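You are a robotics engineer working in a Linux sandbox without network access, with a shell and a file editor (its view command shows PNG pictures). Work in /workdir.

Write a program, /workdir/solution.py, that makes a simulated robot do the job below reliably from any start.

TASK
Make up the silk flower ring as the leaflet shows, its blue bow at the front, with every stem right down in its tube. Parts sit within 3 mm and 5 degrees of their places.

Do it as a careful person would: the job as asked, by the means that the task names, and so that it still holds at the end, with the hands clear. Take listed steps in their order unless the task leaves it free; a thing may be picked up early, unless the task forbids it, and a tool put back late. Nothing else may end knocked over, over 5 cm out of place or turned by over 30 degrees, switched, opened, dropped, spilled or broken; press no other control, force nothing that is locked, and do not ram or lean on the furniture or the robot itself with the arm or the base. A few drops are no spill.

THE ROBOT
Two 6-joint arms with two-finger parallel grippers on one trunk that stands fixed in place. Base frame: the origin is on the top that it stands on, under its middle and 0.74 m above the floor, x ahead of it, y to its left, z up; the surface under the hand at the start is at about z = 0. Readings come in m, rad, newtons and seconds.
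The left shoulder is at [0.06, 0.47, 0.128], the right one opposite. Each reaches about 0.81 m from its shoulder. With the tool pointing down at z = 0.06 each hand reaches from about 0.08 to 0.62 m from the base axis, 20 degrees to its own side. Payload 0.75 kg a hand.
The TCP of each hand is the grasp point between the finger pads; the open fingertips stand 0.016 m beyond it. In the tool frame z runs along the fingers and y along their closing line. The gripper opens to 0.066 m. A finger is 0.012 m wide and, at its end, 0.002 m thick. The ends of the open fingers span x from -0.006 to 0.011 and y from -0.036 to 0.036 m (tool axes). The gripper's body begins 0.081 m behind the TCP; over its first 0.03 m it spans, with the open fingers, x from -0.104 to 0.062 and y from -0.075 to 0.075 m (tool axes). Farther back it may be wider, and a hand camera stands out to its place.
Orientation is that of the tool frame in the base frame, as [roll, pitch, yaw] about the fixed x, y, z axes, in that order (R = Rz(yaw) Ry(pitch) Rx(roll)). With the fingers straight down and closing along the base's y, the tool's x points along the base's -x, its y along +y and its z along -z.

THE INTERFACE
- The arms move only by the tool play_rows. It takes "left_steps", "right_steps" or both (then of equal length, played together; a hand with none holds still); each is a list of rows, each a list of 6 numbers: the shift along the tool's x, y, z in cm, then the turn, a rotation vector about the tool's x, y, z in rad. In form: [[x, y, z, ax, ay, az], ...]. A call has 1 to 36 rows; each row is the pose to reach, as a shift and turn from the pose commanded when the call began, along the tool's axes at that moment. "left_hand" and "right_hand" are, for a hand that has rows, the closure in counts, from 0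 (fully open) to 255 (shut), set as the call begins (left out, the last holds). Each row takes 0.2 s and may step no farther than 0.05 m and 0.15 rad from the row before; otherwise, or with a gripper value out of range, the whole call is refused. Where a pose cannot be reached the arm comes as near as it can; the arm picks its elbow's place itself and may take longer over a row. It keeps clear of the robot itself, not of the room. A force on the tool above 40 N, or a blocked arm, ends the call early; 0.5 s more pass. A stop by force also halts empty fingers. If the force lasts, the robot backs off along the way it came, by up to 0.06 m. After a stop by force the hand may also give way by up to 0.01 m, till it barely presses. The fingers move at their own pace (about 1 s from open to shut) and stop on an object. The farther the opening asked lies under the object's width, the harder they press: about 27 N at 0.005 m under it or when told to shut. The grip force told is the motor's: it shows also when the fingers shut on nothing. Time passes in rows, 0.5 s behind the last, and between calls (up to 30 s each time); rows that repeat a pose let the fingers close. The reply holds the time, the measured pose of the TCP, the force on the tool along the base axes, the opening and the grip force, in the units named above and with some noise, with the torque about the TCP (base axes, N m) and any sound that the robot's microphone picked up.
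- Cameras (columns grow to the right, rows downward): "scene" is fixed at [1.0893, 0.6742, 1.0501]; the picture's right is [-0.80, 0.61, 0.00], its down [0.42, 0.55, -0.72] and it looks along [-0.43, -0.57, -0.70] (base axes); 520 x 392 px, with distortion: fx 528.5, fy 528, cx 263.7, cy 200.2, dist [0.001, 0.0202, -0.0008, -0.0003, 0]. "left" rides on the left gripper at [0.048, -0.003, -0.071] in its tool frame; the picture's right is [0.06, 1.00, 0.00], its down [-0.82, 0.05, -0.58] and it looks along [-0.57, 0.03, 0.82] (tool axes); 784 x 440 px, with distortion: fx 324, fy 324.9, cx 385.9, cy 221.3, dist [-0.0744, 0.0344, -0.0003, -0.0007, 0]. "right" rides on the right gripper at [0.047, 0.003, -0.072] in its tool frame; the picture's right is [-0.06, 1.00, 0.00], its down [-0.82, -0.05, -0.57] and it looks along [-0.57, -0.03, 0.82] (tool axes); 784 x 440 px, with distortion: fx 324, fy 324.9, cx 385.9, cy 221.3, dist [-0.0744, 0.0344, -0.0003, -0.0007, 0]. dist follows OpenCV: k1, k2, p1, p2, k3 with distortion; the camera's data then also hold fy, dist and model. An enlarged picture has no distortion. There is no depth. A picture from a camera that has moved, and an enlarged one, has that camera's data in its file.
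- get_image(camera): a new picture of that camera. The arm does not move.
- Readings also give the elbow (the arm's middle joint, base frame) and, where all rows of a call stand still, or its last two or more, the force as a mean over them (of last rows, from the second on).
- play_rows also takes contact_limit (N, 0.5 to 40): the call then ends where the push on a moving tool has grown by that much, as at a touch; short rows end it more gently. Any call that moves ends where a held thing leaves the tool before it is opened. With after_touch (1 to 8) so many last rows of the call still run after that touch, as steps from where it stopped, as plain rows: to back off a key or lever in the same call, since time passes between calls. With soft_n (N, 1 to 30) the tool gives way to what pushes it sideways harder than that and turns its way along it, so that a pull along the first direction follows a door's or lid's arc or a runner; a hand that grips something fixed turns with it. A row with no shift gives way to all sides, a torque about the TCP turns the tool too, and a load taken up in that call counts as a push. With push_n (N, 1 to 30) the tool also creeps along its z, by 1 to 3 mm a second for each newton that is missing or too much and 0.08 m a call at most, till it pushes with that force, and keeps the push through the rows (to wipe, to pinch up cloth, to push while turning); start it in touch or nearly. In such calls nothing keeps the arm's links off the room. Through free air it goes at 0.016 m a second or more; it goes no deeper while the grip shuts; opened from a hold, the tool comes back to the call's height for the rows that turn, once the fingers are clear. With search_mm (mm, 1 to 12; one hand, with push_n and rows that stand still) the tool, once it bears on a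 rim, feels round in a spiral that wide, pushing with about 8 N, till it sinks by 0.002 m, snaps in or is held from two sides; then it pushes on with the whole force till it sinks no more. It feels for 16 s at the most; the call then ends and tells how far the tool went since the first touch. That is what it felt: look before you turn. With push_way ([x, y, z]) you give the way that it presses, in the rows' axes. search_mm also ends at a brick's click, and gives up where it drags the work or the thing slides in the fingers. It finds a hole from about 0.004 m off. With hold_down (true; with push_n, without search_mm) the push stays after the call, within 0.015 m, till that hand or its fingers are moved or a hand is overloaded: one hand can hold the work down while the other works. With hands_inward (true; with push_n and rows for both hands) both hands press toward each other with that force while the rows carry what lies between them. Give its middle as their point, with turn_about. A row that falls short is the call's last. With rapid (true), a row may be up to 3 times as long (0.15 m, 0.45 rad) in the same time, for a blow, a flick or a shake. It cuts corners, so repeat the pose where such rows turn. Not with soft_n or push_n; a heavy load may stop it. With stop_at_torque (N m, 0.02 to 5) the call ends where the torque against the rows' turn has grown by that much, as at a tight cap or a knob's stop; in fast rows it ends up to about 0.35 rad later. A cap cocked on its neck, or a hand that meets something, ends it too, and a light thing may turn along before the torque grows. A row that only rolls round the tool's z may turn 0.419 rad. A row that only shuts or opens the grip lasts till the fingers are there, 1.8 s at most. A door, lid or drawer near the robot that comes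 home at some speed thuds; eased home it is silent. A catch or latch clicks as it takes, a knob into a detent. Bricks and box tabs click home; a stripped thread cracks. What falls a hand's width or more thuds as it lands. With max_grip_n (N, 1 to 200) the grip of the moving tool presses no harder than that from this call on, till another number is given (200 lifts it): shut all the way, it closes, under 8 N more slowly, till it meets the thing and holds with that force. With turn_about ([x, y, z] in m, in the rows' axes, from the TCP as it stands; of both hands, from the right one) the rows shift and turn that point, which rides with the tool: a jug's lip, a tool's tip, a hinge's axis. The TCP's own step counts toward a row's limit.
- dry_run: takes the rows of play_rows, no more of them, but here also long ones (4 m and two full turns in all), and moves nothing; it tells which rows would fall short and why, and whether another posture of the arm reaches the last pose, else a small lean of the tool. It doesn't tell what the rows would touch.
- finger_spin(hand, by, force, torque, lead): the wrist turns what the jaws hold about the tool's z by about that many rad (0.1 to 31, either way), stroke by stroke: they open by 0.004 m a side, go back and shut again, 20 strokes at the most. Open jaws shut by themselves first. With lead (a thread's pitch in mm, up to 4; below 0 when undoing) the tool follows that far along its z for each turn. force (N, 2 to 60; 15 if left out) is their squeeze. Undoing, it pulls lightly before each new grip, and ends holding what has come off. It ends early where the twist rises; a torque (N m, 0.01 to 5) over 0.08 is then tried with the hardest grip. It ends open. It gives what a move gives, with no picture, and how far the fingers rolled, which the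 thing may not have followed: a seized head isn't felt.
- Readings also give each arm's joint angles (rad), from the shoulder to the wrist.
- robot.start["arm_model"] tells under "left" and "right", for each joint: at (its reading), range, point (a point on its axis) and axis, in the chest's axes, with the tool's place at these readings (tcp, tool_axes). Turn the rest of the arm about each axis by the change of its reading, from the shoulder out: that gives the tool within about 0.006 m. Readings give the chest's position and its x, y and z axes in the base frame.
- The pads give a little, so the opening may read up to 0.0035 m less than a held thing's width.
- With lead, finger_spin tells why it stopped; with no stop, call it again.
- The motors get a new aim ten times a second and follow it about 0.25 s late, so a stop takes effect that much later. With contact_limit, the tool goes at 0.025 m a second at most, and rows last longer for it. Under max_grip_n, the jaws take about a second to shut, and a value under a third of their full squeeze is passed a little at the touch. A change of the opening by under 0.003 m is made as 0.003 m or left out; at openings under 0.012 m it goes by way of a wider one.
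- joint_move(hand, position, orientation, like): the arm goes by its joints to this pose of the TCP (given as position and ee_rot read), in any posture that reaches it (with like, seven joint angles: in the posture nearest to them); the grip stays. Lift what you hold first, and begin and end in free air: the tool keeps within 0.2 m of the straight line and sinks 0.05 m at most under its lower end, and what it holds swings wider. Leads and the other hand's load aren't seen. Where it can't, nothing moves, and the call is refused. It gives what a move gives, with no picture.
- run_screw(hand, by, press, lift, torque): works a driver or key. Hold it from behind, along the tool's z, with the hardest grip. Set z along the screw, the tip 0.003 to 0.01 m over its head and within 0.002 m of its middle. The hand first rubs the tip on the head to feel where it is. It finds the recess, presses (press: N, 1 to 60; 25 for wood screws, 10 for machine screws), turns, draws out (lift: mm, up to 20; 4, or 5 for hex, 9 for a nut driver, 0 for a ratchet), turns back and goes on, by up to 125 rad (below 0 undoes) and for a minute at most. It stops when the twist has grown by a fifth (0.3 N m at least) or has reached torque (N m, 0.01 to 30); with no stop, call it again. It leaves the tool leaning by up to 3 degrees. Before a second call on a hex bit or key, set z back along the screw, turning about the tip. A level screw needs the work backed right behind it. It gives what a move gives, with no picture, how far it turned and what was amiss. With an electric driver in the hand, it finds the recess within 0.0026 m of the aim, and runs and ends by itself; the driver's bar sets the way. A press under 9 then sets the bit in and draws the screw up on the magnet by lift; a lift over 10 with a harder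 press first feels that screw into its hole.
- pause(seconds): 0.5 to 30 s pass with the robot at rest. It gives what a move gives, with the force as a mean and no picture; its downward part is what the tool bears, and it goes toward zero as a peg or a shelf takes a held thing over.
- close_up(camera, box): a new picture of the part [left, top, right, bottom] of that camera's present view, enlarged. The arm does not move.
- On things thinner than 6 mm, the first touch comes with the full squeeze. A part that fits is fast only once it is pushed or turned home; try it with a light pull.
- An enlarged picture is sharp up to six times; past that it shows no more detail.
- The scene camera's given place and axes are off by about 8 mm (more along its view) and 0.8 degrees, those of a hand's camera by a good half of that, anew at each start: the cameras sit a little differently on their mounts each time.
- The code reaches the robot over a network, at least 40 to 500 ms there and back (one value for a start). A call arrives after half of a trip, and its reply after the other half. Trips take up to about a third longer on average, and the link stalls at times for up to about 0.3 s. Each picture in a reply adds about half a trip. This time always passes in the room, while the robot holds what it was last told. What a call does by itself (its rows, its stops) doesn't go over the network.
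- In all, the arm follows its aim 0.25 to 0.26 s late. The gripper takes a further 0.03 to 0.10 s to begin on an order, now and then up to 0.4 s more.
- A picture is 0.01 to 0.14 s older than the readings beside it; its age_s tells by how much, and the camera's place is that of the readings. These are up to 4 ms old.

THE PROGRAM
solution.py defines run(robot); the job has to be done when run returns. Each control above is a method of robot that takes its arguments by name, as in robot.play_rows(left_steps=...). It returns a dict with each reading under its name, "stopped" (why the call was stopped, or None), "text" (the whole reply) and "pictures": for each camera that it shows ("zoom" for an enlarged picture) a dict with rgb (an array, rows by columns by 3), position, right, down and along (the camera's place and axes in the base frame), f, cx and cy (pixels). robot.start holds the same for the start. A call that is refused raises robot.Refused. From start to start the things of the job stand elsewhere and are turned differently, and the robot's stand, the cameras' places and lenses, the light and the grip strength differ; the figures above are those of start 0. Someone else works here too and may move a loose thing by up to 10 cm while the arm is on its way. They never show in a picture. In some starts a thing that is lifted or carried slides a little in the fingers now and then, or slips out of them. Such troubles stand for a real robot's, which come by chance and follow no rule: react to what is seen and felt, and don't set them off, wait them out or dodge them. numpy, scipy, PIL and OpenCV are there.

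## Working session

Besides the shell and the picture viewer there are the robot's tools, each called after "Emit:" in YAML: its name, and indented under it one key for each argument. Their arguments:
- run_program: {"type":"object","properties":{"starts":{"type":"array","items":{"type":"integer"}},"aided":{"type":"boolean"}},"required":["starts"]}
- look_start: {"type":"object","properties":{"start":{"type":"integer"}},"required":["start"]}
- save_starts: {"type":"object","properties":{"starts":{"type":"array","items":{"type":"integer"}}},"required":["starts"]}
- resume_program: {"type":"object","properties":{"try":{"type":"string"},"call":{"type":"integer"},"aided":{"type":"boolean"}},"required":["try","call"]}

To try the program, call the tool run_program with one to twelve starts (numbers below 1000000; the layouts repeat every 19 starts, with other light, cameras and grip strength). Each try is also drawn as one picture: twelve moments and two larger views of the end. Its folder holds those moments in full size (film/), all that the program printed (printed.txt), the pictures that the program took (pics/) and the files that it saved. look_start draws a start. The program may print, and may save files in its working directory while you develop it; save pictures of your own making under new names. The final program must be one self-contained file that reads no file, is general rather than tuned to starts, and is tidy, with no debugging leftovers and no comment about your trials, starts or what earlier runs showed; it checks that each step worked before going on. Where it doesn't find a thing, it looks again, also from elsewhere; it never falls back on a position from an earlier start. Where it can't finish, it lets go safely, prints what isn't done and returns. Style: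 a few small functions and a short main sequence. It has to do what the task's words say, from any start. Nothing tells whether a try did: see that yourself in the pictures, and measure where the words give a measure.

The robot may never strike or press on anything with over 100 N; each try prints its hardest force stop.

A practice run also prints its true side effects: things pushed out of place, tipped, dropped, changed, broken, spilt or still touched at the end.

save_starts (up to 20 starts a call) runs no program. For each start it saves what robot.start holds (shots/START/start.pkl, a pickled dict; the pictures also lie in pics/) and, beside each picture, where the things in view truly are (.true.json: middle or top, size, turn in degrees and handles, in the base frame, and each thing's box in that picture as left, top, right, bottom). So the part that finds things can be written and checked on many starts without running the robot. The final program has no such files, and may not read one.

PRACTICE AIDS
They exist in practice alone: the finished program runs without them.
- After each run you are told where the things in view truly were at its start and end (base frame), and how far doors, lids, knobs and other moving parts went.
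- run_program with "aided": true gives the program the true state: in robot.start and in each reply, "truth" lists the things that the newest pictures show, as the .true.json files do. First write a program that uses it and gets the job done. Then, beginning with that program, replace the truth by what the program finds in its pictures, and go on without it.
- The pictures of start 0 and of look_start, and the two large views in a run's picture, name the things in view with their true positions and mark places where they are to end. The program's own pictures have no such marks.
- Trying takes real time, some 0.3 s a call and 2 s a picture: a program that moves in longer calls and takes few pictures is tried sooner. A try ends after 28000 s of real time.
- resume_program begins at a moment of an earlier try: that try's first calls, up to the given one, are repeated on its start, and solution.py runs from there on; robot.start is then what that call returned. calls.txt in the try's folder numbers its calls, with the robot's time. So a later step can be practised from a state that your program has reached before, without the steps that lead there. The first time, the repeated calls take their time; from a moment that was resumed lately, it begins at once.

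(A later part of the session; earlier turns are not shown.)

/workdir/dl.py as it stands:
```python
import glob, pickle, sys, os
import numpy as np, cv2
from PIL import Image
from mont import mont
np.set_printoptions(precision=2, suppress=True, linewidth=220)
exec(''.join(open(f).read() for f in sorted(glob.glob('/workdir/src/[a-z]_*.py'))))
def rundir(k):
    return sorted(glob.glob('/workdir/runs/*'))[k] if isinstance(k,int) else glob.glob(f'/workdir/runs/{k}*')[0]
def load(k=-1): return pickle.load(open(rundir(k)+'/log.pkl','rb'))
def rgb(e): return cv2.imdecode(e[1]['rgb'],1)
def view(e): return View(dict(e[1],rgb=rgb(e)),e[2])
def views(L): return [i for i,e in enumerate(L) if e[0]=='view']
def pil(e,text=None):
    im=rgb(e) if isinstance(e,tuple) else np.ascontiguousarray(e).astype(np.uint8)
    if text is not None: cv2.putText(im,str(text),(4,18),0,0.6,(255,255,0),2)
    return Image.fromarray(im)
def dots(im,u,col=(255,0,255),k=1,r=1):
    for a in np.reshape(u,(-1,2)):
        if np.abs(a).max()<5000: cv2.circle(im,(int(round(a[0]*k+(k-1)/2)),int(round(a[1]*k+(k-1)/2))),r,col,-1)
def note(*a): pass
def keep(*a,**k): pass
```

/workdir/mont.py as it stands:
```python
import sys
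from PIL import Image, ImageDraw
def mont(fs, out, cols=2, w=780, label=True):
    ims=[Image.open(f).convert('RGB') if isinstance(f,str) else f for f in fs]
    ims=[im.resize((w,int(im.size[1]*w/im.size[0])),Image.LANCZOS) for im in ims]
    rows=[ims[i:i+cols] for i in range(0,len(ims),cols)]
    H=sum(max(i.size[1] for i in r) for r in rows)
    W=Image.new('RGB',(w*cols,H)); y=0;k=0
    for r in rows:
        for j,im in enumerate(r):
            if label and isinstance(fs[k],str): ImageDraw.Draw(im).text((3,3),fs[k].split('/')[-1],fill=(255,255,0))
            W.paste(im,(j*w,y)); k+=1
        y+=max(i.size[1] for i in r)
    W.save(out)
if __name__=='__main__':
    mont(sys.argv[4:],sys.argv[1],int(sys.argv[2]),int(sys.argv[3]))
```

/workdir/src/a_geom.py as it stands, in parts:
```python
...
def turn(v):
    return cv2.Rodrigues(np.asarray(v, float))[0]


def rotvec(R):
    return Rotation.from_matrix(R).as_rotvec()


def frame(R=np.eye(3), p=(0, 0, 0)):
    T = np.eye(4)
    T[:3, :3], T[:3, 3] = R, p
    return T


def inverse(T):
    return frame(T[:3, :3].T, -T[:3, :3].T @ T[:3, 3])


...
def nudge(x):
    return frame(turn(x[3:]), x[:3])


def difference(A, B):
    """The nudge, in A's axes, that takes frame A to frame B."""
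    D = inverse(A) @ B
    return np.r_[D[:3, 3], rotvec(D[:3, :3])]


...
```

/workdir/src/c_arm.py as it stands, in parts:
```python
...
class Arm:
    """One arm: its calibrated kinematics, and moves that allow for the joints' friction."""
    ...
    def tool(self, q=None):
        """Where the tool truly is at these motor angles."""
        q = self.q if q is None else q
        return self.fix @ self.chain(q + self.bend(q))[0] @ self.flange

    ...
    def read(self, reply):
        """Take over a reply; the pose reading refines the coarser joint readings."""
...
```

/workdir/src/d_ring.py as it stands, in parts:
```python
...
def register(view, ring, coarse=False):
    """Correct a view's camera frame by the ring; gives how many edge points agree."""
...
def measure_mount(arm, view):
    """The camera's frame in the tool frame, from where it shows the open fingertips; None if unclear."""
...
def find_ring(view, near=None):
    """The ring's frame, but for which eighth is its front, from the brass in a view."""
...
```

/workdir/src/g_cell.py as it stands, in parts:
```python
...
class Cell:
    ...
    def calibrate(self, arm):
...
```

```bash
cd /workdir; python -c "
from dl import *
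L=load('011_start0')
cam=lambda d:frame(turn(rotvec(np.array([d['right'],d['down'],d['along']],float).T)),d['position'])
rd=lambda r,s:frame(Rotation.from_euler('xyz',r[s+'_ee_rot']).as_matrix(),r[s+'_position'])
last=None;M={}
for i,e in enumerate(L):
    if e[0]=='call' and e[2]=='play_rows': last=e[4]
    if e[0]=='view' and last and L[i-1][0]=='call' and L[i-1][3]['camera']!='scene':
        s=L[i-1][3]['camera']; m=inverse(rd(last,s))@cam(e[1]); M.setdefault(s,m)
        if 12<i<30 or 100<i<150: print(i,s,L[i-1][2],difference(M[s],m)*1000, L[i-1][4]['taken'] if i<20 else '')
print({k:v for k,v in L[111][1].items() if k!='rgb'})
"
```

```text
16 left get_image [0. 0. 0. 0. 0. 0.] 
19 left get_image [ 0.34 -0.46  0.15 -1.63 -1.86 -0.68] 
22 left get_image [-0.01  0.18  0.22 -0.89 -0.46 -0.45] 
25 left get_image [ 0.34  0.23 -0.32 -2.28 -2.56 -2.22] 
28 left get_image [-0.08  0.09  0.2  -0.45 -0.64  0.36] 
102 right get_image [-0.34 -0.44  0.11 -0.51 -0.45  1.71] 
109 right get_image [-0.34 -0.51  0.29  1.    0.21  1.14] 
111 left close_up [-0.03 -0.2   0.13 -1.17 -0.84  0.69] 
115 right get_image [ 0.01 -3.74  2.65  5.84  1.38  1.02] 
117 left close_up [ 0.15 -0.29 -0.07 -1.87 -2.35  0.17] 
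121 right get_image [-0.32 -0.1  -0.06  0.47  0.47  1.35] 
123 left close_up [ 0.08 -0.18  0.06 -0.45 -2.01  0.48] 
127 right get_image [-0.88 -0.06 -0.06  0.96 -0.25  1.88] 
129 left close_up [ 0.12 -0.2   0.23 -0.88 -2.06  0.58] 
134 left close_up [-0.   -0.06  0.43  0.37 -1.58 -1.09] 
139 right get_image [-0.61 -0.64  0.6   1.78 -0.45  2.08] 
146 right get_image [-0.23  0.69  0.28  1.37 -2.47 -0.13] 
148 left close_up [ 0.05 -0.08  0.32 -0.75 -1.2   0.73] 
{'position': array([0.35, 0.29, 0.28]), 'right': array([ 0.83,  0.55, -0.11]), 'down': array([ 0.33, -0.32,  0.89]), 'along': array([ 0.45, -0.77, -0.45]), 'f': 596.5, 'cx': 515.5, 'cy': 213.8, 'age_s': 0.014}
```

```bash
cd /workdir; cat > ca1.py <<'E'
from dl import *
class Fake:
    def __init__(s,k): s.start=pickle.load(open(f'shots/{k}/start.pkl','rb'))
cam=lambda d:frame(turn(rotvec(np.array([d['right'],d['down'],d['along']],float).T)),d['position'])
for r,k in (('011_start0',0),('011_start8',8)):
    L=load(r); V=views(L)
    z=view(L[V[3]]); ring=find_ring(z,find_ring(view(L[V[2]])))
    for s in ('left','right'):
        a=Arm(Fake(k),s); given=a.mount; S=[]; last=None; mounts=[]
        for i,e in enumerate(L):
            if e[0]=='call' and e[2]=='play_rows' and s+'_steps' in e[3]: last=e[4]
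            if e[0]=='view' and last and L[i-1][0]=='call' and L[i-1][3]['camera']==s:
                zoom=L[i-1][2]=='close_up'
                if i>62 and not zoom: continue
                a.read(last); q=a.q.copy()
                if S and np.abs(q-S[-1][0]).max()<0.01: continue
                v=view(e)
                if len(mounts)<4: mounts.append(difference(given,measure_mount(a,v)))
                if len(S)>6 and not zoom: continue
                if not zoom and S: v.pose=a.tool(q)@a.mount
                n=register(v,ring,not zoom); S.append((q,v)); m=given@nudge(np.median(mounts,0))
                if not zoom: rms=calibrate(a,m,ring,S)
        def show():
            print(r,s,round(rms*.7,2),np.array([difference(ring,a.tool(q)@a.mount@inverse(v.pose)@ring)[:3]*1000 for q,v in S]).T.round(1),sep='\n' if 0 else ' ')
        show(); rms=calibrate(a,m,ring,S); show(); print(np.array([q for q,v in S[7:]]))
E
python ca1.py; python -c "
from dl import *
L=load('011_start0'); np.set_printoptions(precision=7); print(L[111][1]['along'],L[111][1]['position'], L[110][0], [e for e in L if e[0]=='call'][60][4]['left_ee_rot'])"
```

```text
011_start0 left 0.19 [[-0.2 -0.1 -0.1  0.3 -0.2  0.2 -0.1 -0.  -1.1 -1.3 -0.1]
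 [ 0.2 -0.3  0.  -0.3  0.8 -0.5 -0.6  1.   0.3  3.1  2.3]
 [ 0.4 -0.2  0.1 -0.5  0.9 -0.5 -0.2 -0.1 -1.  -0.8  1. ]]
011_start0 left 0.52 [[ 0.  -0.3  0.5  0.6 -0.  -0.3  0.6  0.5  0.1 -0.6  0. ]
 [-0.3 -0.7 -0.3 -1.2 -0.6 -1.3 -1.7 -0.4 -1.5  1.1  0.6]
 [-0.5 -0.6 -0.3 -0.5  0.9 -1.  -0.5 -0.4 -0.6 -0.4  0.9]]
[[-0.5  -0.06  1.69 -0.4   1.21  0.77]
 [-0.49 -0.08  1.72 -0.36  1.14  0.62]
 [-0.62  0.01  1.6  -0.31  1.14  0.51]
 [-0.67  0.08  1.52 -0.33  1.19  0.59]]
011_start0 right 0.22 [[ 0.6 -0.1 -0.1  0.   0.1 -0.1 -0.1  2.1 -1.3]
 [-0.1 -0.   0.3 -0.2  0.3  1.4 -0.2  0.1 -1.5]
 [-0.4  0.2 -0.1 -0.1 -0.1 -1.2  0.5  0.2 -1.3]]
011_start0 right 0.79 [[ 0.6  0.2 -0.6 -0.1 -0.2 -0.3 -0.9  1.4 -1.5]
 [-0.1  0.7 -0.1  0.2  0.1  2.7 -0.1 -0.1 -1.4]
 [ 0.2 -0.5 -0.2  0.3  0.7 -1.5  0.3  0.8 -0.2]]
[[ 0.34 -0.24  1.85  0.31  1.18 -0.73]
 [ 0.41 -0.2   1.81  0.31  1.22 -0.78]]
011_start8 left 0.15 [[-0.1  0.  -0.2  0.   0.1 -0.1  0.5  0.  -2.2 -2.3  0.3]
 [ 0.2  0.1  0.2  0.  -0.2 -1.5 -1.6  0.  -0.4  2.2  2.5]
 [ 0.3  0.2  0.1 -0.1 -0.2 -1.1 -0.7  1.3 -0.2 -2.1 -0.7]]
011_start8 left 0.98 [[ 0.6 -0.3  0.6  0.9  1.3 -1.6  1.5  1.4  0.2 -0.2  1.5]
 [-0.7 -0.2 -0.2 -1.6 -2.9 -1.5 -2.3 -1.7 -2.3 -0.8 -0.7]
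 [-0.3  0.6 -0.  -0.9 -1.  -2.6 -2.4 -0.6 -0.9 -2.5 -1.8]]
[[-0.51 -0.23  1.86 -0.29  1.14  0.8 ]
 [-0.53 -0.24  1.88 -0.25  1.07  0.63]
 [-0.67 -0.15  1.79 -0.19  1.04  0.51]
 [-0.71 -0.09  1.72 -0.22  1.09  0.6 ]]
011_start8 right 0.15 [[ 0.2 -0.1 -0.1 -0.  -0.  -0.2  0.3  2.  -0.7]
 [-0.3 -0.2  0.2 -0.2 -0.1  1.7  0.7  1.5 -2.6]
 [ 0.4  0.2 -0.2  0.   0.  -1.2 -0.4  1.8 -0.9]]
011_start8 right 1.08 [[ 0.3  0.1 -0.6  0.6 -0.2 -1.5 -0.7  1.  -1.3]
 [-0.2  1.1 -0.2  1.  -0.3  1.3 -1.8  0.5 -2.5]
 [ 1.1 -0.6 -0.3 -0.7  0.6 -0.3  0.4  1.6 -0.5]]
[[ 0.5  -0.29  1.9   0.26  1.13 -0.57]
 [ 0.57 -0.23  1.84  0.28  1.16 -0.62]]Traceback (most recent call last):
  File "<string>", line 3, in <module>
    L=load('011_start0'); np.set_printoptions(precision=7); print(L[111][1]['along'],L[111][1]['position'], L[110][0], [e for e in L if e[0]=='call'][60][4]['left_ee_rot'])
                                                                                                                       ~~~~~~~~~~~~~~~~~~~~~~~~~~~~~~~~~~~~~^^^^^^^^^^^^^^^
KeyError: 'left_ee_rot'
```

```bash
cd /workdir && ls && wc -l src/*.py exp/*.py && cat src/a_geom.py src/b_view.py
```

```text
D.pkl
an1.py
an2.pkl
an2.py
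an3.py
ca1.py
col1.py
dl.py
exp
fin1.py
g.pkl
g5.py
g6.py
geo0.py
geo1.py
geo2.py
geo3.py
geo4.py
kin0.py
mont.py
pics
pl1.py
runs
shots
solution.py
src
start0
sv1.py
v
  105 src/a_geom.py
  160 src/b_view.py
  167 src/c_arm.py
  106 src/d_ring.py
   37 src/dev.py
  105 src/e_parts.py
   76 src/f_plan.py
   86 src/g_cell.py
   80 src/h_job.py
   45 exp/base.py
   22 exp/e1.py
   20 exp/e2.py
   30 exp/e3.py
   36 exp/e4.py
   21 exp/e5.py
   38 exp/e6.py
   10 exp/e7.py
 1144 total
from collections import namedtuple
from itertools import combinations, product

import cv2
import numpy as np
from scipy.optimize import least_squares
from scipy.spatial.transform import Rotation

X, Y, Z = np.eye(3)
UP = Z


class Trouble(Exception):
    """A step did not work."""


# ---------------------------------------------------------------- geometry

def unit(v):
    return v / (np.linalg.norm(v, axis=-1, keepdims=True) + 1e-12)


def dot(a, b):
    return (a * b).sum(-1, keepdims=True)


def angle(a, b):
    return np.degrees(np.arccos(np.clip(a @ b, -1, 1)))


def heading(a):
    return np.stack([np.cos(a), np.sin(a), np.zeros_like(a)], -1)


def turn(v):
    return cv2.Rodrigues(np.asarray(v, float))[0]


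def rotvec(R):
    return Rotation.from_matrix(R).as_rotvec()


def frame(R=np.eye(3), p=(0, 0, 0)):
    T = np.eye(4)
    T[:3, :3], T[:3, 3] = R, p
    return T


def inverse(T):
    return frame(T[:3, :3].T, -T[:3, :3].T @ T[:3, 3])


def apply(T, points):
    return np.asarray(points) @ T[:3, :3].T + T[:3, 3]


def nudge(x):
    return frame(turn(x[3:]), x[:3])


def difference(A, B):
    """The nudge, in A's axes, that takes frame A to frame B."""
    D = inverse(A) @ B
    return np.r_[D[:3, 3], rotvec(D[:3, :3])]


def shifted(T, by):
    return frame(T[:3, :3], T[:3, 3] + by)


def across(v, axis):
    """The direction of v's part that is square to axis."""
    return unit(v - axis * dot(v, axis))


def leaning(axis, way, degrees):
    """The tool pointing down an axis, its fingers leaning toward `way` and its camera behind them."""
    way = across(way, axis)
    return frame(np.stack([-way, np.cross(axis, way), -axis], 1) @ turn(Y * -np.radians(degrees)))


def standing(foot, axis, way=X):
    """The frame of a round part: z along its axis, x toward `way`."""
    way = across(way, axis)
    return frame(np.stack([way, np.cross(axis, way), axis], 1), foot)


def meeting(eyes, rays, weights=1.0):
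    """The point nearest to some rays."""
    M = (np.eye(3) - rays[:, :, None] * rays[:, None]) * np.reshape(weights, (-1, 1, 1))
    return np.linalg.solve(M.sum(0) + np.eye(3) * 1e-9, np.einsum('nij,nj->i', M, eyes))


def robust_fit(misfit, prior, scale):
    """Gauss-Newton from zero: outlier-proof misfits and a plain prior term."""
    x = np.zeros(len(scale))
    for _ in range(5):
        r, e = misfit(x), prior(x)
        steps = x + np.diag(scale) * 1e-3
        J = np.stack([misfit(s) - r for s in steps], 1) * 1e3
        K = np.stack([prior(s) - e for s in steps], 1) * 1e3
        w = 1 / (1 + r * r)
        x = x - scale * np.linalg.solve(J.T @ (J * w[:, None]) + K.T @ K, J.T @ (r * w) + K.T @ e)
    return x


# ---------------------------------------------------------------- pictures

def ramp(v, zero, one):
    return np.clip((v - zero) / (one - zero), 0, 1)


# Hue, its half width (degrees) and least saturation, in the plane of log(r/g) and log(b/g).
HUES = {'purple': (70, 20, 0.3), 'pink': (33, 15, 0.3), 'red': (-3, 20, 0.35), 'gold': (-70, 27, 0.45),
        'green': (-119, 22, 0.25), 'teal': (-163, 21, 0.25), 'blue': (122, 22, 0.35)}


def colour_mask(rgb, colour):
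    r, g, b = np.moveaxis(rgb + 4, 2, 0)
    if colour == 'black':
        return ramp(r + g + b, 260, 190)
    x, y = np.log(r / g) - 0.06, np.log(b / g) + 0.12
    if colour == 'cream':
        return ramp(np.hypot(x, y), 0.16, 0.08) * ramp(g, 80, 120)
    hue, width, least = HUES[colour]
    off = np.abs((np.degrees(np.arctan2(y, x)) - hue + 180) % 360 - 180)
    return ramp(off, width + 4, width - 4) * ramp(np.hypot(x, y), least * 0.7, least * 1.3)


class View:
    """A picture with its lens and its camera's frame."""

    def __init__(self, data, pose=None):
        axes = np.array([data['right'], data['down'], data['along']], float).T
        self.pose = frame(turn(rotvec(axes)), data['position']) if pose is None else pose
        self.focal = np.array([data['f'], data.get('fy', data['f'])])
        self.middle = np.array([data['cx'], data['cy']])
        self.dist = np.array(data.get('dist', [0] * 5), float)
        self.rgb = cv2.GaussianBlur(data['rgb'].astype(np.float32), (0, 0), 0.6)
        self.size = np.array(self.rgb.shape[1::-1])
        self.masks = {}

    @property
    def eye(self):
        return self.pose[:3, 3]

    def mask(self, colour):
        if colour not in self.masks:
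            self.masks[colour] = colour_mask(self.rgb, colour)
        return self.masks[colour]

    def project(self, points, pose=None):
        T = self.pose if pose is None else pose
        q = (np.asarray(points) - T[:3, 3]) @ T[:3, :3]
        depth = np.maximum(q[..., 2], 1e-3)
        x, y = q[..., 0] / depth, q[..., 1] / depth
        k1, k2, p1, p2, k3 = self.dist
        r2 = np.minimum(x * x + y * y, 4)
        g = 1 + r2 * (k1 + r2 * (k2 + r2 * k3))
        return np.stack([x * g + 2 * p1 * x * y + p2 * (r2 + 2 * x * x),
                         y * g + 2 * p2 * x * y + p1 * (r2 + 2 * y * y)], -1) * self.focal + self.middle

    def rays(self, pixels):
        flat = (np.asarray(pixels, float) - self.middle) / self.focal
        xy = cv2.undistortPoints(flat.reshape(-1, 1, 2), np.eye(3), self.dist).reshape(-1, 2)
        return unit(np.c_[xy, np.ones(len(xy))] @ self.pose[:3, :3].T).reshape(flat.shape[:-1] + (3,))

    def scale(self, point):
        """Pixels per metre at a point."""
        return self.focal[0] / max((point - self.eye) @ self.pose[:3, 2], 0.01)

    def shows(self, pixels, margin=0):
        return ((pixels >= margin) & (pixels <= self.size - 1 - margin)).all(-1)

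    def patches(self, colour):
        """The ray through the middle of each whole patch of a colour, and the patch's angular radius."""
        solid = cv2.morphologyEx((self.mask(colour) > 0.5).astype(np.uint8), cv2.MORPH_CLOSE, np.ones((3, 3)))
        found = []
        for contour in cv2.findContours(solid, cv2.RETR_EXTERNAL, cv2.CHAIN_APPROX_SIMPLE)[0]:
            hull = cv2.convexHull(contour)[:, 0]
            if cv2.contourArea(contour) > max(6, 0.55 * cv2.contourArea(hull)) and self.shows(hull, 1).all():
                rays = self.rays(hull)
                R = leaning(-unit(rays.mean(0)), self.pose[:3, 0], 0)[:3, :3]
                m = cv2.moments(np.float32(1e3 * (rays @ R)[:, :2] / (rays @ R)[:, 2:]))
                found.append(np.r_[unit(R @ [m['m10'], m['m01'], m['m00'] * 1e3]), np.sqrt(m['m00'] / np.pi) / 1e3])
        return np.reshape(found, (-1, 4))

    def edges(self, colour, outline, reach):
        """Seek a colour's border across an outline; gives pixels, normals and which were found."""
        points, tangents, outward = outline
        u = self.project(points)
        t = unit(self.project(points + tangents * 1e-4) - u)
        n = np.stack([-t[:, 1], t[:, 0]], 1)
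        n *= np.sign(dot(n, self.project(points + outward * 1e-4) - u))
        s = np.arange(-round(reach) - 3, round(reach) + 3.1, 0.5)
        cut = u[:, None] + n[:, None] * s[:, None]
        c, m = sample(self.rgb, cut), sample(self.mask(colour), cut)
        step = np.linalg.norm(c[:, 7:-5] - c[:, 5:-7], axis=2)
        score = step * np.clip(m[:, 2:-10] - m[:, 10:-2] - 0.2, 0, 1)
        best = np.clip(score.argmax(1)[:, None] + np.arange(-3, 4), 0, step.shape[1] - 1)
        w = np.take_along_axis(step, best, 1) ** 3 + 1e-9
        offset = (w * s[6:-6][best]).sum(1) / w.sum(1)
        found = (score.max(1) > 2) & self.shows(cut, 1).all(1)
        return u + n * offset[:, None], n, found

    def snap(self, colour, outline, reaches, spread):
        """Move the camera's frame till the outline lies on the picture's edges; gives the points that do."""
        first = self.pose
        for reach in reaches:
            points = outline[0]
            pixels, n, found = self.edges(colour, outline, reach)
            x = robust_fit(
                lambda x: dot(self.project(points, self.pose @ nudge(x)) - pixels, n)[found, 0] * 3 / reach,
                lambda x: difference(first, self.pose @ nudge(x)) / spread, spread)
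            self.pose = self.pose @ nudge(x)
        return found & (np.abs(dot(self.project(points) - pixels, n)[:, 0]) < 1.0)

    def slide(self, colour, inside, outside, nudges, reach):
        """Coarse search: the camera frame that puts the colour on `inside` and none on `outside`."""
        soft = cv2.GaussianBlur(self.mask(colour), (0, 0), 2.5)
        d = np.arange(-reach, reach + 1, 2.0)
        shifts = np.stack(np.meshgrid(d, d), -1).reshape(-1, 2)
        tries = []
        for x in nudges:
            u, v = (self.project(p, self.pose @ nudge(x)) for p in (inside, outside))
            score = sample(soft, u + shifts[:, None]).mean(1) - sample(soft, v + shifts[:, None]).mean(1)
            tries.append((score.max(), u + shifts[score.argmax()]))
        return max(tries, key=lambda t: t[0])[1]

    def settle(self, points, pixels, spread):
        seen = self.shows(pixels)
        x = least_squares(lambda x: np.r_[(self.project(points, self.pose @ nudge(x)) - pixels)[seen].ravel(),
                                          x / spread], np.zeros(6), x_scale=spread).x
        self.pose = self.pose @ nudge(x)


def sample(image, pixels):
    p = np.clip(pixels, -9999, 9999).astype(np.float32)
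    return cv2.remap(image, p[..., 0], p[..., 1], cv2.INTER_LINEAR)


def spread(metres, degrees):
    return np.r_[np.ones(3) * metres, np.ones(3) * np.radians(degrees)]


def joined(outlines):
    return tuple(np.concatenate(part) for part in zip(*outlines))


def cylinder_sides(eye, origin, axis, radius, stations):
    """The two straight borders of a cylinder as seen from eye: points, tangents, outward normals."""
    v = eye - origin - axis * ((eye - origin) @ axis)
    c = min(radius / np.linalg.norm(v), 1)
    side = np.cross(axis, unit(v)) * np.sqrt(1 - c * c)
    n = np.repeat([unit(v) * c + side, unit(v) * c - side], len(stations), 0)
    return origin + np.tile(stations, 2)[:, None] * axis + n * radius, np.tile(axis, (len(n), 1)), n


def cylinder_rim(eye, middle, axis, radius, count):
    """The part of an end's rim that borders the cylinder as seen from eye; axis points out of that end."""
    near = unit(eye - middle - axis * ((eye - middle) @ axis))
    a = np.linspace(-1.2, 1.2, count)[:, None]
    m = (np.cos(a) * near + np.sin(a) * np.cross(axis, near)) * -np.sign((eye - middle) @ axis)
    return middle + m * radius, np.cross(axis, m), unit(m + axis)
```

```bash
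cd /workdir && cat src/c_arm.py src/d_ring.py
```

```text
# ---------------------------------------------------------------- arms

UPPER_ARM = np.array([0.05955, 0, 0.3])
FOREARM, HAND, JAWS, STRAIGHTEST = 0.3, 0.19974, 0.066, 0.42


class Arm:
    """One arm: its calibrated kinematics, and moves that allow for the joints' friction."""

    def __init__(self, robot, side):
        self.robot, self.side = robot, side
        self.sign = 1 if side == 'left' else -1
        self.shoulder = np.array([0.06, 0.47 * self.sign, 0.128])
        self.errors, self.fix, self.flange = np.zeros(8), np.eye(4), np.eye(4)
        self.lag = np.array([[-2, -4.8, -4.8, -4, -4, -3], [2, -0.7, -0.4, 4, 3, 3]]) * 1e-3
        self.read(robot.start)
        self.command = self.reading
        self.lens = View(robot.start['pictures'][side])
        self.mount = inverse(self.reading) @ self.lens.pose

    def chain(self, q):
        """The tool's frame, a point on each joint's axis, and the axes."""
        R, axes = np.eye(3), []
        for j, axis in enumerate((Z, Y, Y, Z, Y, Z)):
            R = R @ turn(axis * q[j])
            axes.append(R @ axis)
            if j == 1:
                elbow = self.shoulder + R @ UPPER_ARM
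            if j == 2:
                wrist = elbow + R[:, 2] * FOREARM
        return frame(R, wrist + R[:, 2] * HAND), np.repeat([self.shoulder, elbow, wrist], 2, 0), np.array(axes)

    def load(self, q):
        """Gravity's torque on shoulder and elbow, N m."""
        T, at, axes = self.chain(q)
        parts = np.array([at[0] * .35 + at[2] * .65, at[2] * .4 + at[4] * .6, at[4] + T[:3, 2] * 0.085])
        out = np.cross(axes[1], UP)
        return np.array([((parts - at[0]) @ out).sum(), ((parts[1:] - at[2]) @ out).sum()]) * 7.5

    def bend(self, q):
        return self.errors[:6] + np.r_[0, self.errors[6:] * self.load(q), 0, 0, 0]

    def tool(self, q=None):
        """Where the tool truly is at these motor angles."""
        q = self.q if q is None else q
        return self.fix @ self.chain(q + self.bend(q))[0] @ self.flange

    def posture(self, T):
        """Joint angles for a tool frame, and how far the wrist is from the shoulder."""
        T = inverse(self.fix) @ T
        w = T[:3, 3] - T[:3, 2] * HAND - self.shoulder
        a, offset, far = np.linalg.norm(UPPER_ARM), np.arctan2(*UPPER_ARM[::2]), np.linalg.norm(w)
        b = np.arccos(np.clip((far ** 2 - a ** 2 - FOREARM ** 2) / (2 * a * FOREARM), -1, 0.98))
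        q = [np.arctan2(w[1], w[0]), np.arctan2(np.hypot(*w[:2]), w[2]) - offset
             - np.arctan2(FOREARM * np.sin(b), a + FOREARM * np.cos(b)), b + offset]
        M = (turn(Z * q[0]) @ turn(Y * (q[1] + q[2]))).T @ T[:3, :3]
        roll = np.arctan2(M[1, 2] * M[0, 2], M[0, 2] ** 2 + 1e-5)
        M = turn(Z * roll).T @ M
        return np.r_[q, roll, np.arctan2(M[0, 2], M[2, 2]), np.arctan2(M[1, 0], M[1, 1])], far

    def solve(self, T, q, point=np.zeros(3), axis=Z):
        """Motor angles near q for a tool frame: exact in `point`, nearly so in `axis`, lax in the spin about it."""
        T, q, point = inverse(self.fix) @ T @ inverse(self.flange), q.copy(), apply(self.flange, point)
        goal, along = apply(T, point), T[:3, :3] @ axis
        weigh = np.eye(3) / 0.008 - np.outer(along, along) * (1 / 0.008 - 1 / 0.06)
        for _ in range(12):
            now, at, axes = self.chain(q + self.bend(q))
            p = apply(now, point)
            J = np.r_[np.cross(axes, p - at).T / 2e-4, weigh @ axes.T, np.eye(6)[3:4] / 0.8]
            r = np.r_[(goal - p) / 2e-4, weigh @ rotvec(T[:3, :3] @ now[:3, :3].T), -q[3] / 0.8]
            H, g = J.T @ J + np.eye(6) * 4, J.T @ r
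            if q[2] + np.linalg.solve(H, g)[2] < STRAIGHTEST:
                H[2, 2] += 1e10
                g[2] += 1e10 * (STRAIGHTEST - q[2])
            step = np.linalg.solve(H, g)
            q += step * min(1, 0.3 / np.abs(step).max())
            if np.abs(step).max() < 3e-4:
                break
        return q

    def read(self, reply):
        """Take over a reply; the pose reading refines the coarser joint readings."""
        get = lambda name: np.array(reply[f'{self.side}_{name}'])
        self.reading = frame(Rotation.from_euler('xyz', get('ee_rot')).as_matrix(), get('position'))
        q = get('joint angles')[[0, 1, 3, 4, 5, 6]] * [-self.sign, 1, 1, -self.sign, 1, -self.sign]
        T, at, axes = self.chain(q)
        J = np.r_[np.cross(axes, T[:3, 3] - at).T * 4, axes.T / 3, np.eye(6)]
        r = np.r_[(self.reading - T)[:3, 3] * 4, rotvec(self.reading[:3, :3] @ T[:3, :3].T) / 3, np.zeros(6)]
        self.q = q + np.linalg.lstsq(J * 1e3, r * 1e3, rcond=None)[0]
        self.width, self.squeeze = float(get('gripper_width')), float(get('gripper_force'))
        self.force = get('ft_force')

    def play(self, poses, opening=None, **options):
        """Command these poses, one a row; gives the reason if the call was stopped."""
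        rows, last = [], np.zeros(6)
        for T in poses:
            row = difference(self.command, T) * [100, 100, 100, 1, 1, 1]
            n = int(max(np.linalg.norm((row - last)[:3]) / 4.5, np.linalg.norm((row - last)[3:]) / 0.14)) + 1
            rows += [(last + (row - last) * (k + 1) / n).tolist() for k in range(n)]
            last = row
        if len(rows) > 36:
            half = len(poses) // 2
            return self.play(poses[:half], opening, **options) or self.play(poses[half:], **options)
        if opening is not None:
            options[self.side + '_hand'] = int(np.clip(round(255 * (1 - opening / JAWS)), 0, 255))
        reply = self.robot.play_rows(**{self.side + '_steps': rows}, **options)
        self.read(reply)
        self.command = self.reading if reply['stopped'] else poses[-1]
        return reply['stopped']

    def anchor(self, lift=0.0):
        """Make the commanded pose a known one."""
        T = shifted(self.reading, UP * lift)
        self.read(self.robot.joint_move(hand=self.side, position=T[:3, 3].tolist(),
                                        orientation=Rotation.from_matrix(T[:3, :3]).as_euler('xyz').tolist()))
        self.command = T

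    def follow(self, path, learn=True, **options):
        """Lead the motors along joint angles, each command ahead of its joint by what friction holds back."""
        scale = lambda q: np.r_[1, np.maximum(self.load(q), 2), 1, 1, 1]
        at, way, aims = self.q.copy(), np.zeros(6), []
        for q in path:
            moves = np.abs(q - at) > 6e-4
            way, at = np.where(moves, np.sign(q - at), way), np.where(moves, q, at)
            aims.append(q + scale(q) * (self.lag.mean(0) + way * (self.lag[1] - self.lag[0]) / 2))
        begin = self.q
        stopped = self.play([self.chain(q)[0] for q in aims], **options)
        if learn and not stopped:
            seen = (aims[-1] - self.q) / scale(self.q)
            for j in np.flatnonzero(((self.q - begin) * way > 2e-3) & (np.abs(self.q - path[-1]) < 0.015)):
                self.lag[int(way[j] > 0), j] += 0.35 * (seen[j] - self.lag[int(way[j] > 0), j])
        self.goal = path[-1]
        return stopped

    def route(self, frames, point=np.zeros(3), axis=Z, step=0.04):
        """Joint angles along straight lines through these tool frames, easing into the last."""
        path, q, A = [], self.q, self.tool()
        for B in frames:
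            x = difference(A, B)
            n = int(max(np.linalg.norm(x[:3]), np.linalg.norm(x[3:]) * 0.33) / step) + 1
            parts = np.arange(1, n + 1) / n
            if B is frames[-1]:
                parts = np.r_[parts[:-1], 1 - 0.4 / n, 1 - 0.1 / n, 1]
            for part in parts:
                q = self.solve(A @ nudge(x * part), q, point, axis)
                path.append(q)
            A = B
        return path

    def go(self, frames, point=np.zeros(3), axis=Z, step=0.04, **options):
        return self.follow(self.route(frames, point, axis, step), **options)

    def grip(self, opening, rows=4, **options):
        return self.play([self.command] * rows, opening, **options)

    def aimed(self, eye, target):
        """The tool frame that has the hand's camera at eye, looking at target."""
        T = leaning(UP, target - eye, angle(unit(target - eye), -UP) - 35)
        return shifted(T, eye - apply(T, self.mount[:3, 3]))

    def look(self, points=None):
        """A picture from the hand's camera, enlarged round these points if any are given."""
        self.lens.pose = self.tool() @ self.mount
        if points is not None:
            return enlarge(self.robot, self.side, self.lens, points)
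        return View(self.robot.get_image(camera=self.side)['pictures'][self.side], self.lens.pose)

# ---------------------------------------------------------------- the ring base, and calibration on it

TUBE_RADIUS, TUBE_LEAN = 0.0072, np.radians(22)
DECK, SEAT_RADII, SEAT_TOP = 0.020, (0.0278, 0.0325), 0.0264
INNER, OUTER = heading(np.arange(8) * np.pi / 4), heading((np.arange(8) + 0.5) * np.pi / 4)
MOUTHS = np.r_[INNER * 0.0728 + UP * 0.050, OUTER * 0.1130 + UP * 0.0508]
AXES = np.r_[np.tile(UP, (8, 1)), OUTER * np.sin(TUBE_LEAN) + UP * np.cos(TUBE_LEAN)]
BRASS = np.r_[MOUTHS - AXES * 0.005, MOUTHS - AXES * 0.015, MOUTHS - AXES * 0.025, INNER * 0.03 + UP * 0.024]
PLAIN = np.r_[OUTER * 0.046, INNER * 0.046, INNER * 0.112, OUTER * 0.073] + UP * DECK


def ring_outline(ring, eye):
    """The borders of the brass tubes and of the cup's seat."""
    eye, parts = apply(inverse(ring), eye), []
    for mouth, axis in zip(MOUTHS, AXES):
        parts.append(cylinder_sides(eye, mouth, -axis, TUBE_RADIUS, np.linspace(0.003, 0.025, 6)))
        parts.append(cylinder_rim(eye, mouth - axis * 3e-4, axis, TUBE_RADIUS - 3e-4, 5))
    for radius, side in zip(SEAT_RADII, (-1, 1)):
        m = heading(np.arange(24) * np.pi / 12)
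        faces = dot(m * side, eye - m * radius) > 0
        parts.append((m * radius + UP * np.where(faces, DECK, SEAT_TOP), np.cross(UP, m),
                      m * side + UP * np.where(faces, -1, 1)))
    points, tangents, outward = joined(parts)
    return apply(ring, points), tangents @ ring[:3, :3].T, outward @ ring[:3, :3].T


def register(view, ring, coarse=False):
    """Correct a view's camera frame by the ring; gives how many edge points agree."""
    slack = spread(0.01, 3) if coarse else spread(0.002, 0.5)
    if coarse:
        nudges = [[0, 0, d, 0, 0, a] for d in (-0.012, 0, 0.012) for a in np.radians(np.arange(-8, 9, 2))]
        brass = apply(ring, BRASS)
        view.settle(brass, view.slide('gold', brass, apply(ring, PLAIN), nudges, 56), slack)
    for reaches in ((7, 5), (3, 2)):
        agree = view.snap('gold', ring_outline(ring, view.eye), reaches, slack)
    return int(agree.sum())


def finger_outline(opening):
    """The borders of both fingertips as the hand's camera sees them, in the tool frame."""
    back, mid = np.linspace(0.002, 0.02, 8)[:, None], np.linspace(0.002, 0.008, 5)[:, None]
    parts = []
    for side in (1, -1):
        for corner, s, way, out in (([-0.0015, 0, 0.016], back, [-0.317, 0.076, -1], [0, -1, 0]),
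                                    ([-0.0015, 0, 0.016], mid, [1, 0, 0], [0, -1, 0]),
                                    ([0.0085, 0.0015, 0.016], back, [0.207, 0.409, -1], [1, 0, 0.5])):
            line = (np.array(corner) + Y * opening / 2 + s * way, way + 0 * s, out + 0 * s)
            parts.append([part * [1, side, 1] for part in line])
    return joined(parts)


def measure_mount(arm, view):
    """The camera's frame in the tool frame, from where it shows the open fingertips; None if unclear."""
    keep, view.pose = view.pose, arm.mount
    outline, slack = finger_outline(arm.width), spread(0.006, 0.1)
    points, margin = outline[0], unit(outline[2]) * 0.0015
    nudges = [[0, 0, d, 0, 0, 0] for d in np.arange(-0.02, 0.021, 0.002)]
    view.settle(points - margin, view.slide('black', points - margin, points + margin, nudges, 50), slack)
    agree = view.snap('black', outline, (6, 4, 3, 2), slack)
    mount, view.pose = view.pose, keep
    return mount if agree.mean() > 0.7 else None


def find_ring(view, near=None):
    """The ring's frame, but for which eighth is its front, from the brass in a view."""
    soft = cv2.GaussianBlur(view.mask('gold'), (0, 0), max(view.scale(np.array([0.47, 0, 0])) * 0.003, 0.8))
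    best = (0, None)
    x, y = (np.arange(0.3, 0.66, 0.004), np.arange(-0.3, 0.3, 0.004)) if near is None else \
        near[:2, 3, None] + np.arange(-0.02, 0.021, 0.002)
    places = np.stack(np.meshgrid(x, y, [0]), -1).reshape(-1, 1, 3)
    for yaw in np.radians(np.arange(-22.5, 22.5, 2.5)):
        on, off = (sample(soft, view.project(places + p @ turn(UP * yaw).T)).mean(1) for p in (BRASS, PLAIN))
        k = np.argmax(on - off)
        best = max(best, ((on - off)[k], frame(turn(UP * yaw), places[k, 0])), key=lambda b: b[0])
    return best[1] if best[0] > 0.12 else None


def enlarge(robot, camera, view, points):
    """An enlarged picture of what a view shows round these points."""
    u = view.project(points)
    middle, half = (u.max(0) + u.min(0)) / 2, max(((u.max(0) - u.min(0)) / view.size).max(), 1 / 6) * view.size / 2
    half = np.minimum(half, view.size / 2)
    middle = np.clip(middle, half, view.size - half)
    reply = robot.close_up(camera=camera, box=np.r_[middle - half, middle + half].tolist())
    return View(reply['pictures']['zoom'], view.pose)


def calibrate(arm, mount, ring, sightings):
    """Fit the joints' offsets and sag, the arm's foot and its hand to views registered on the ring."""
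    slack = np.r_[0.05, 0.02, 0.02, 0.05, 0.03, 0.08, 0.001, 0.002,
                  0.02, 0.02, 0.004, 0.006, 0.006, 1e-4, spread(0.0007, 0.25)]
    points, foot = apply(ring, BRASS), frame(p=arm.shoulder)

    def misfit(x):
        arm.errors, arm.fix = x[:8], foot @ nudge(x[8:14]) @ inverse(foot)
        arm.flange, arm.mount = frame(p=x[14:17]), frame(turn(x[17:])) @ mount
        out = [x / slack]
        for q, view in sightings:
            pixels = view.project(points)
            out.append((view.project(points, arm.tool(q) @ arm.mount) - pixels)[view.shows(pixels)].ravel() / 0.7)
        return np.concatenate(out)

    x = least_squares(misfit, np.zeros(20), x_scale=slack, max_nfev=12).x
    note('fit', x * 1000) if len(sightings) > 6 else 0  # dev
    return np.sqrt((misfit(x)[20:] ** 2).mean())
```

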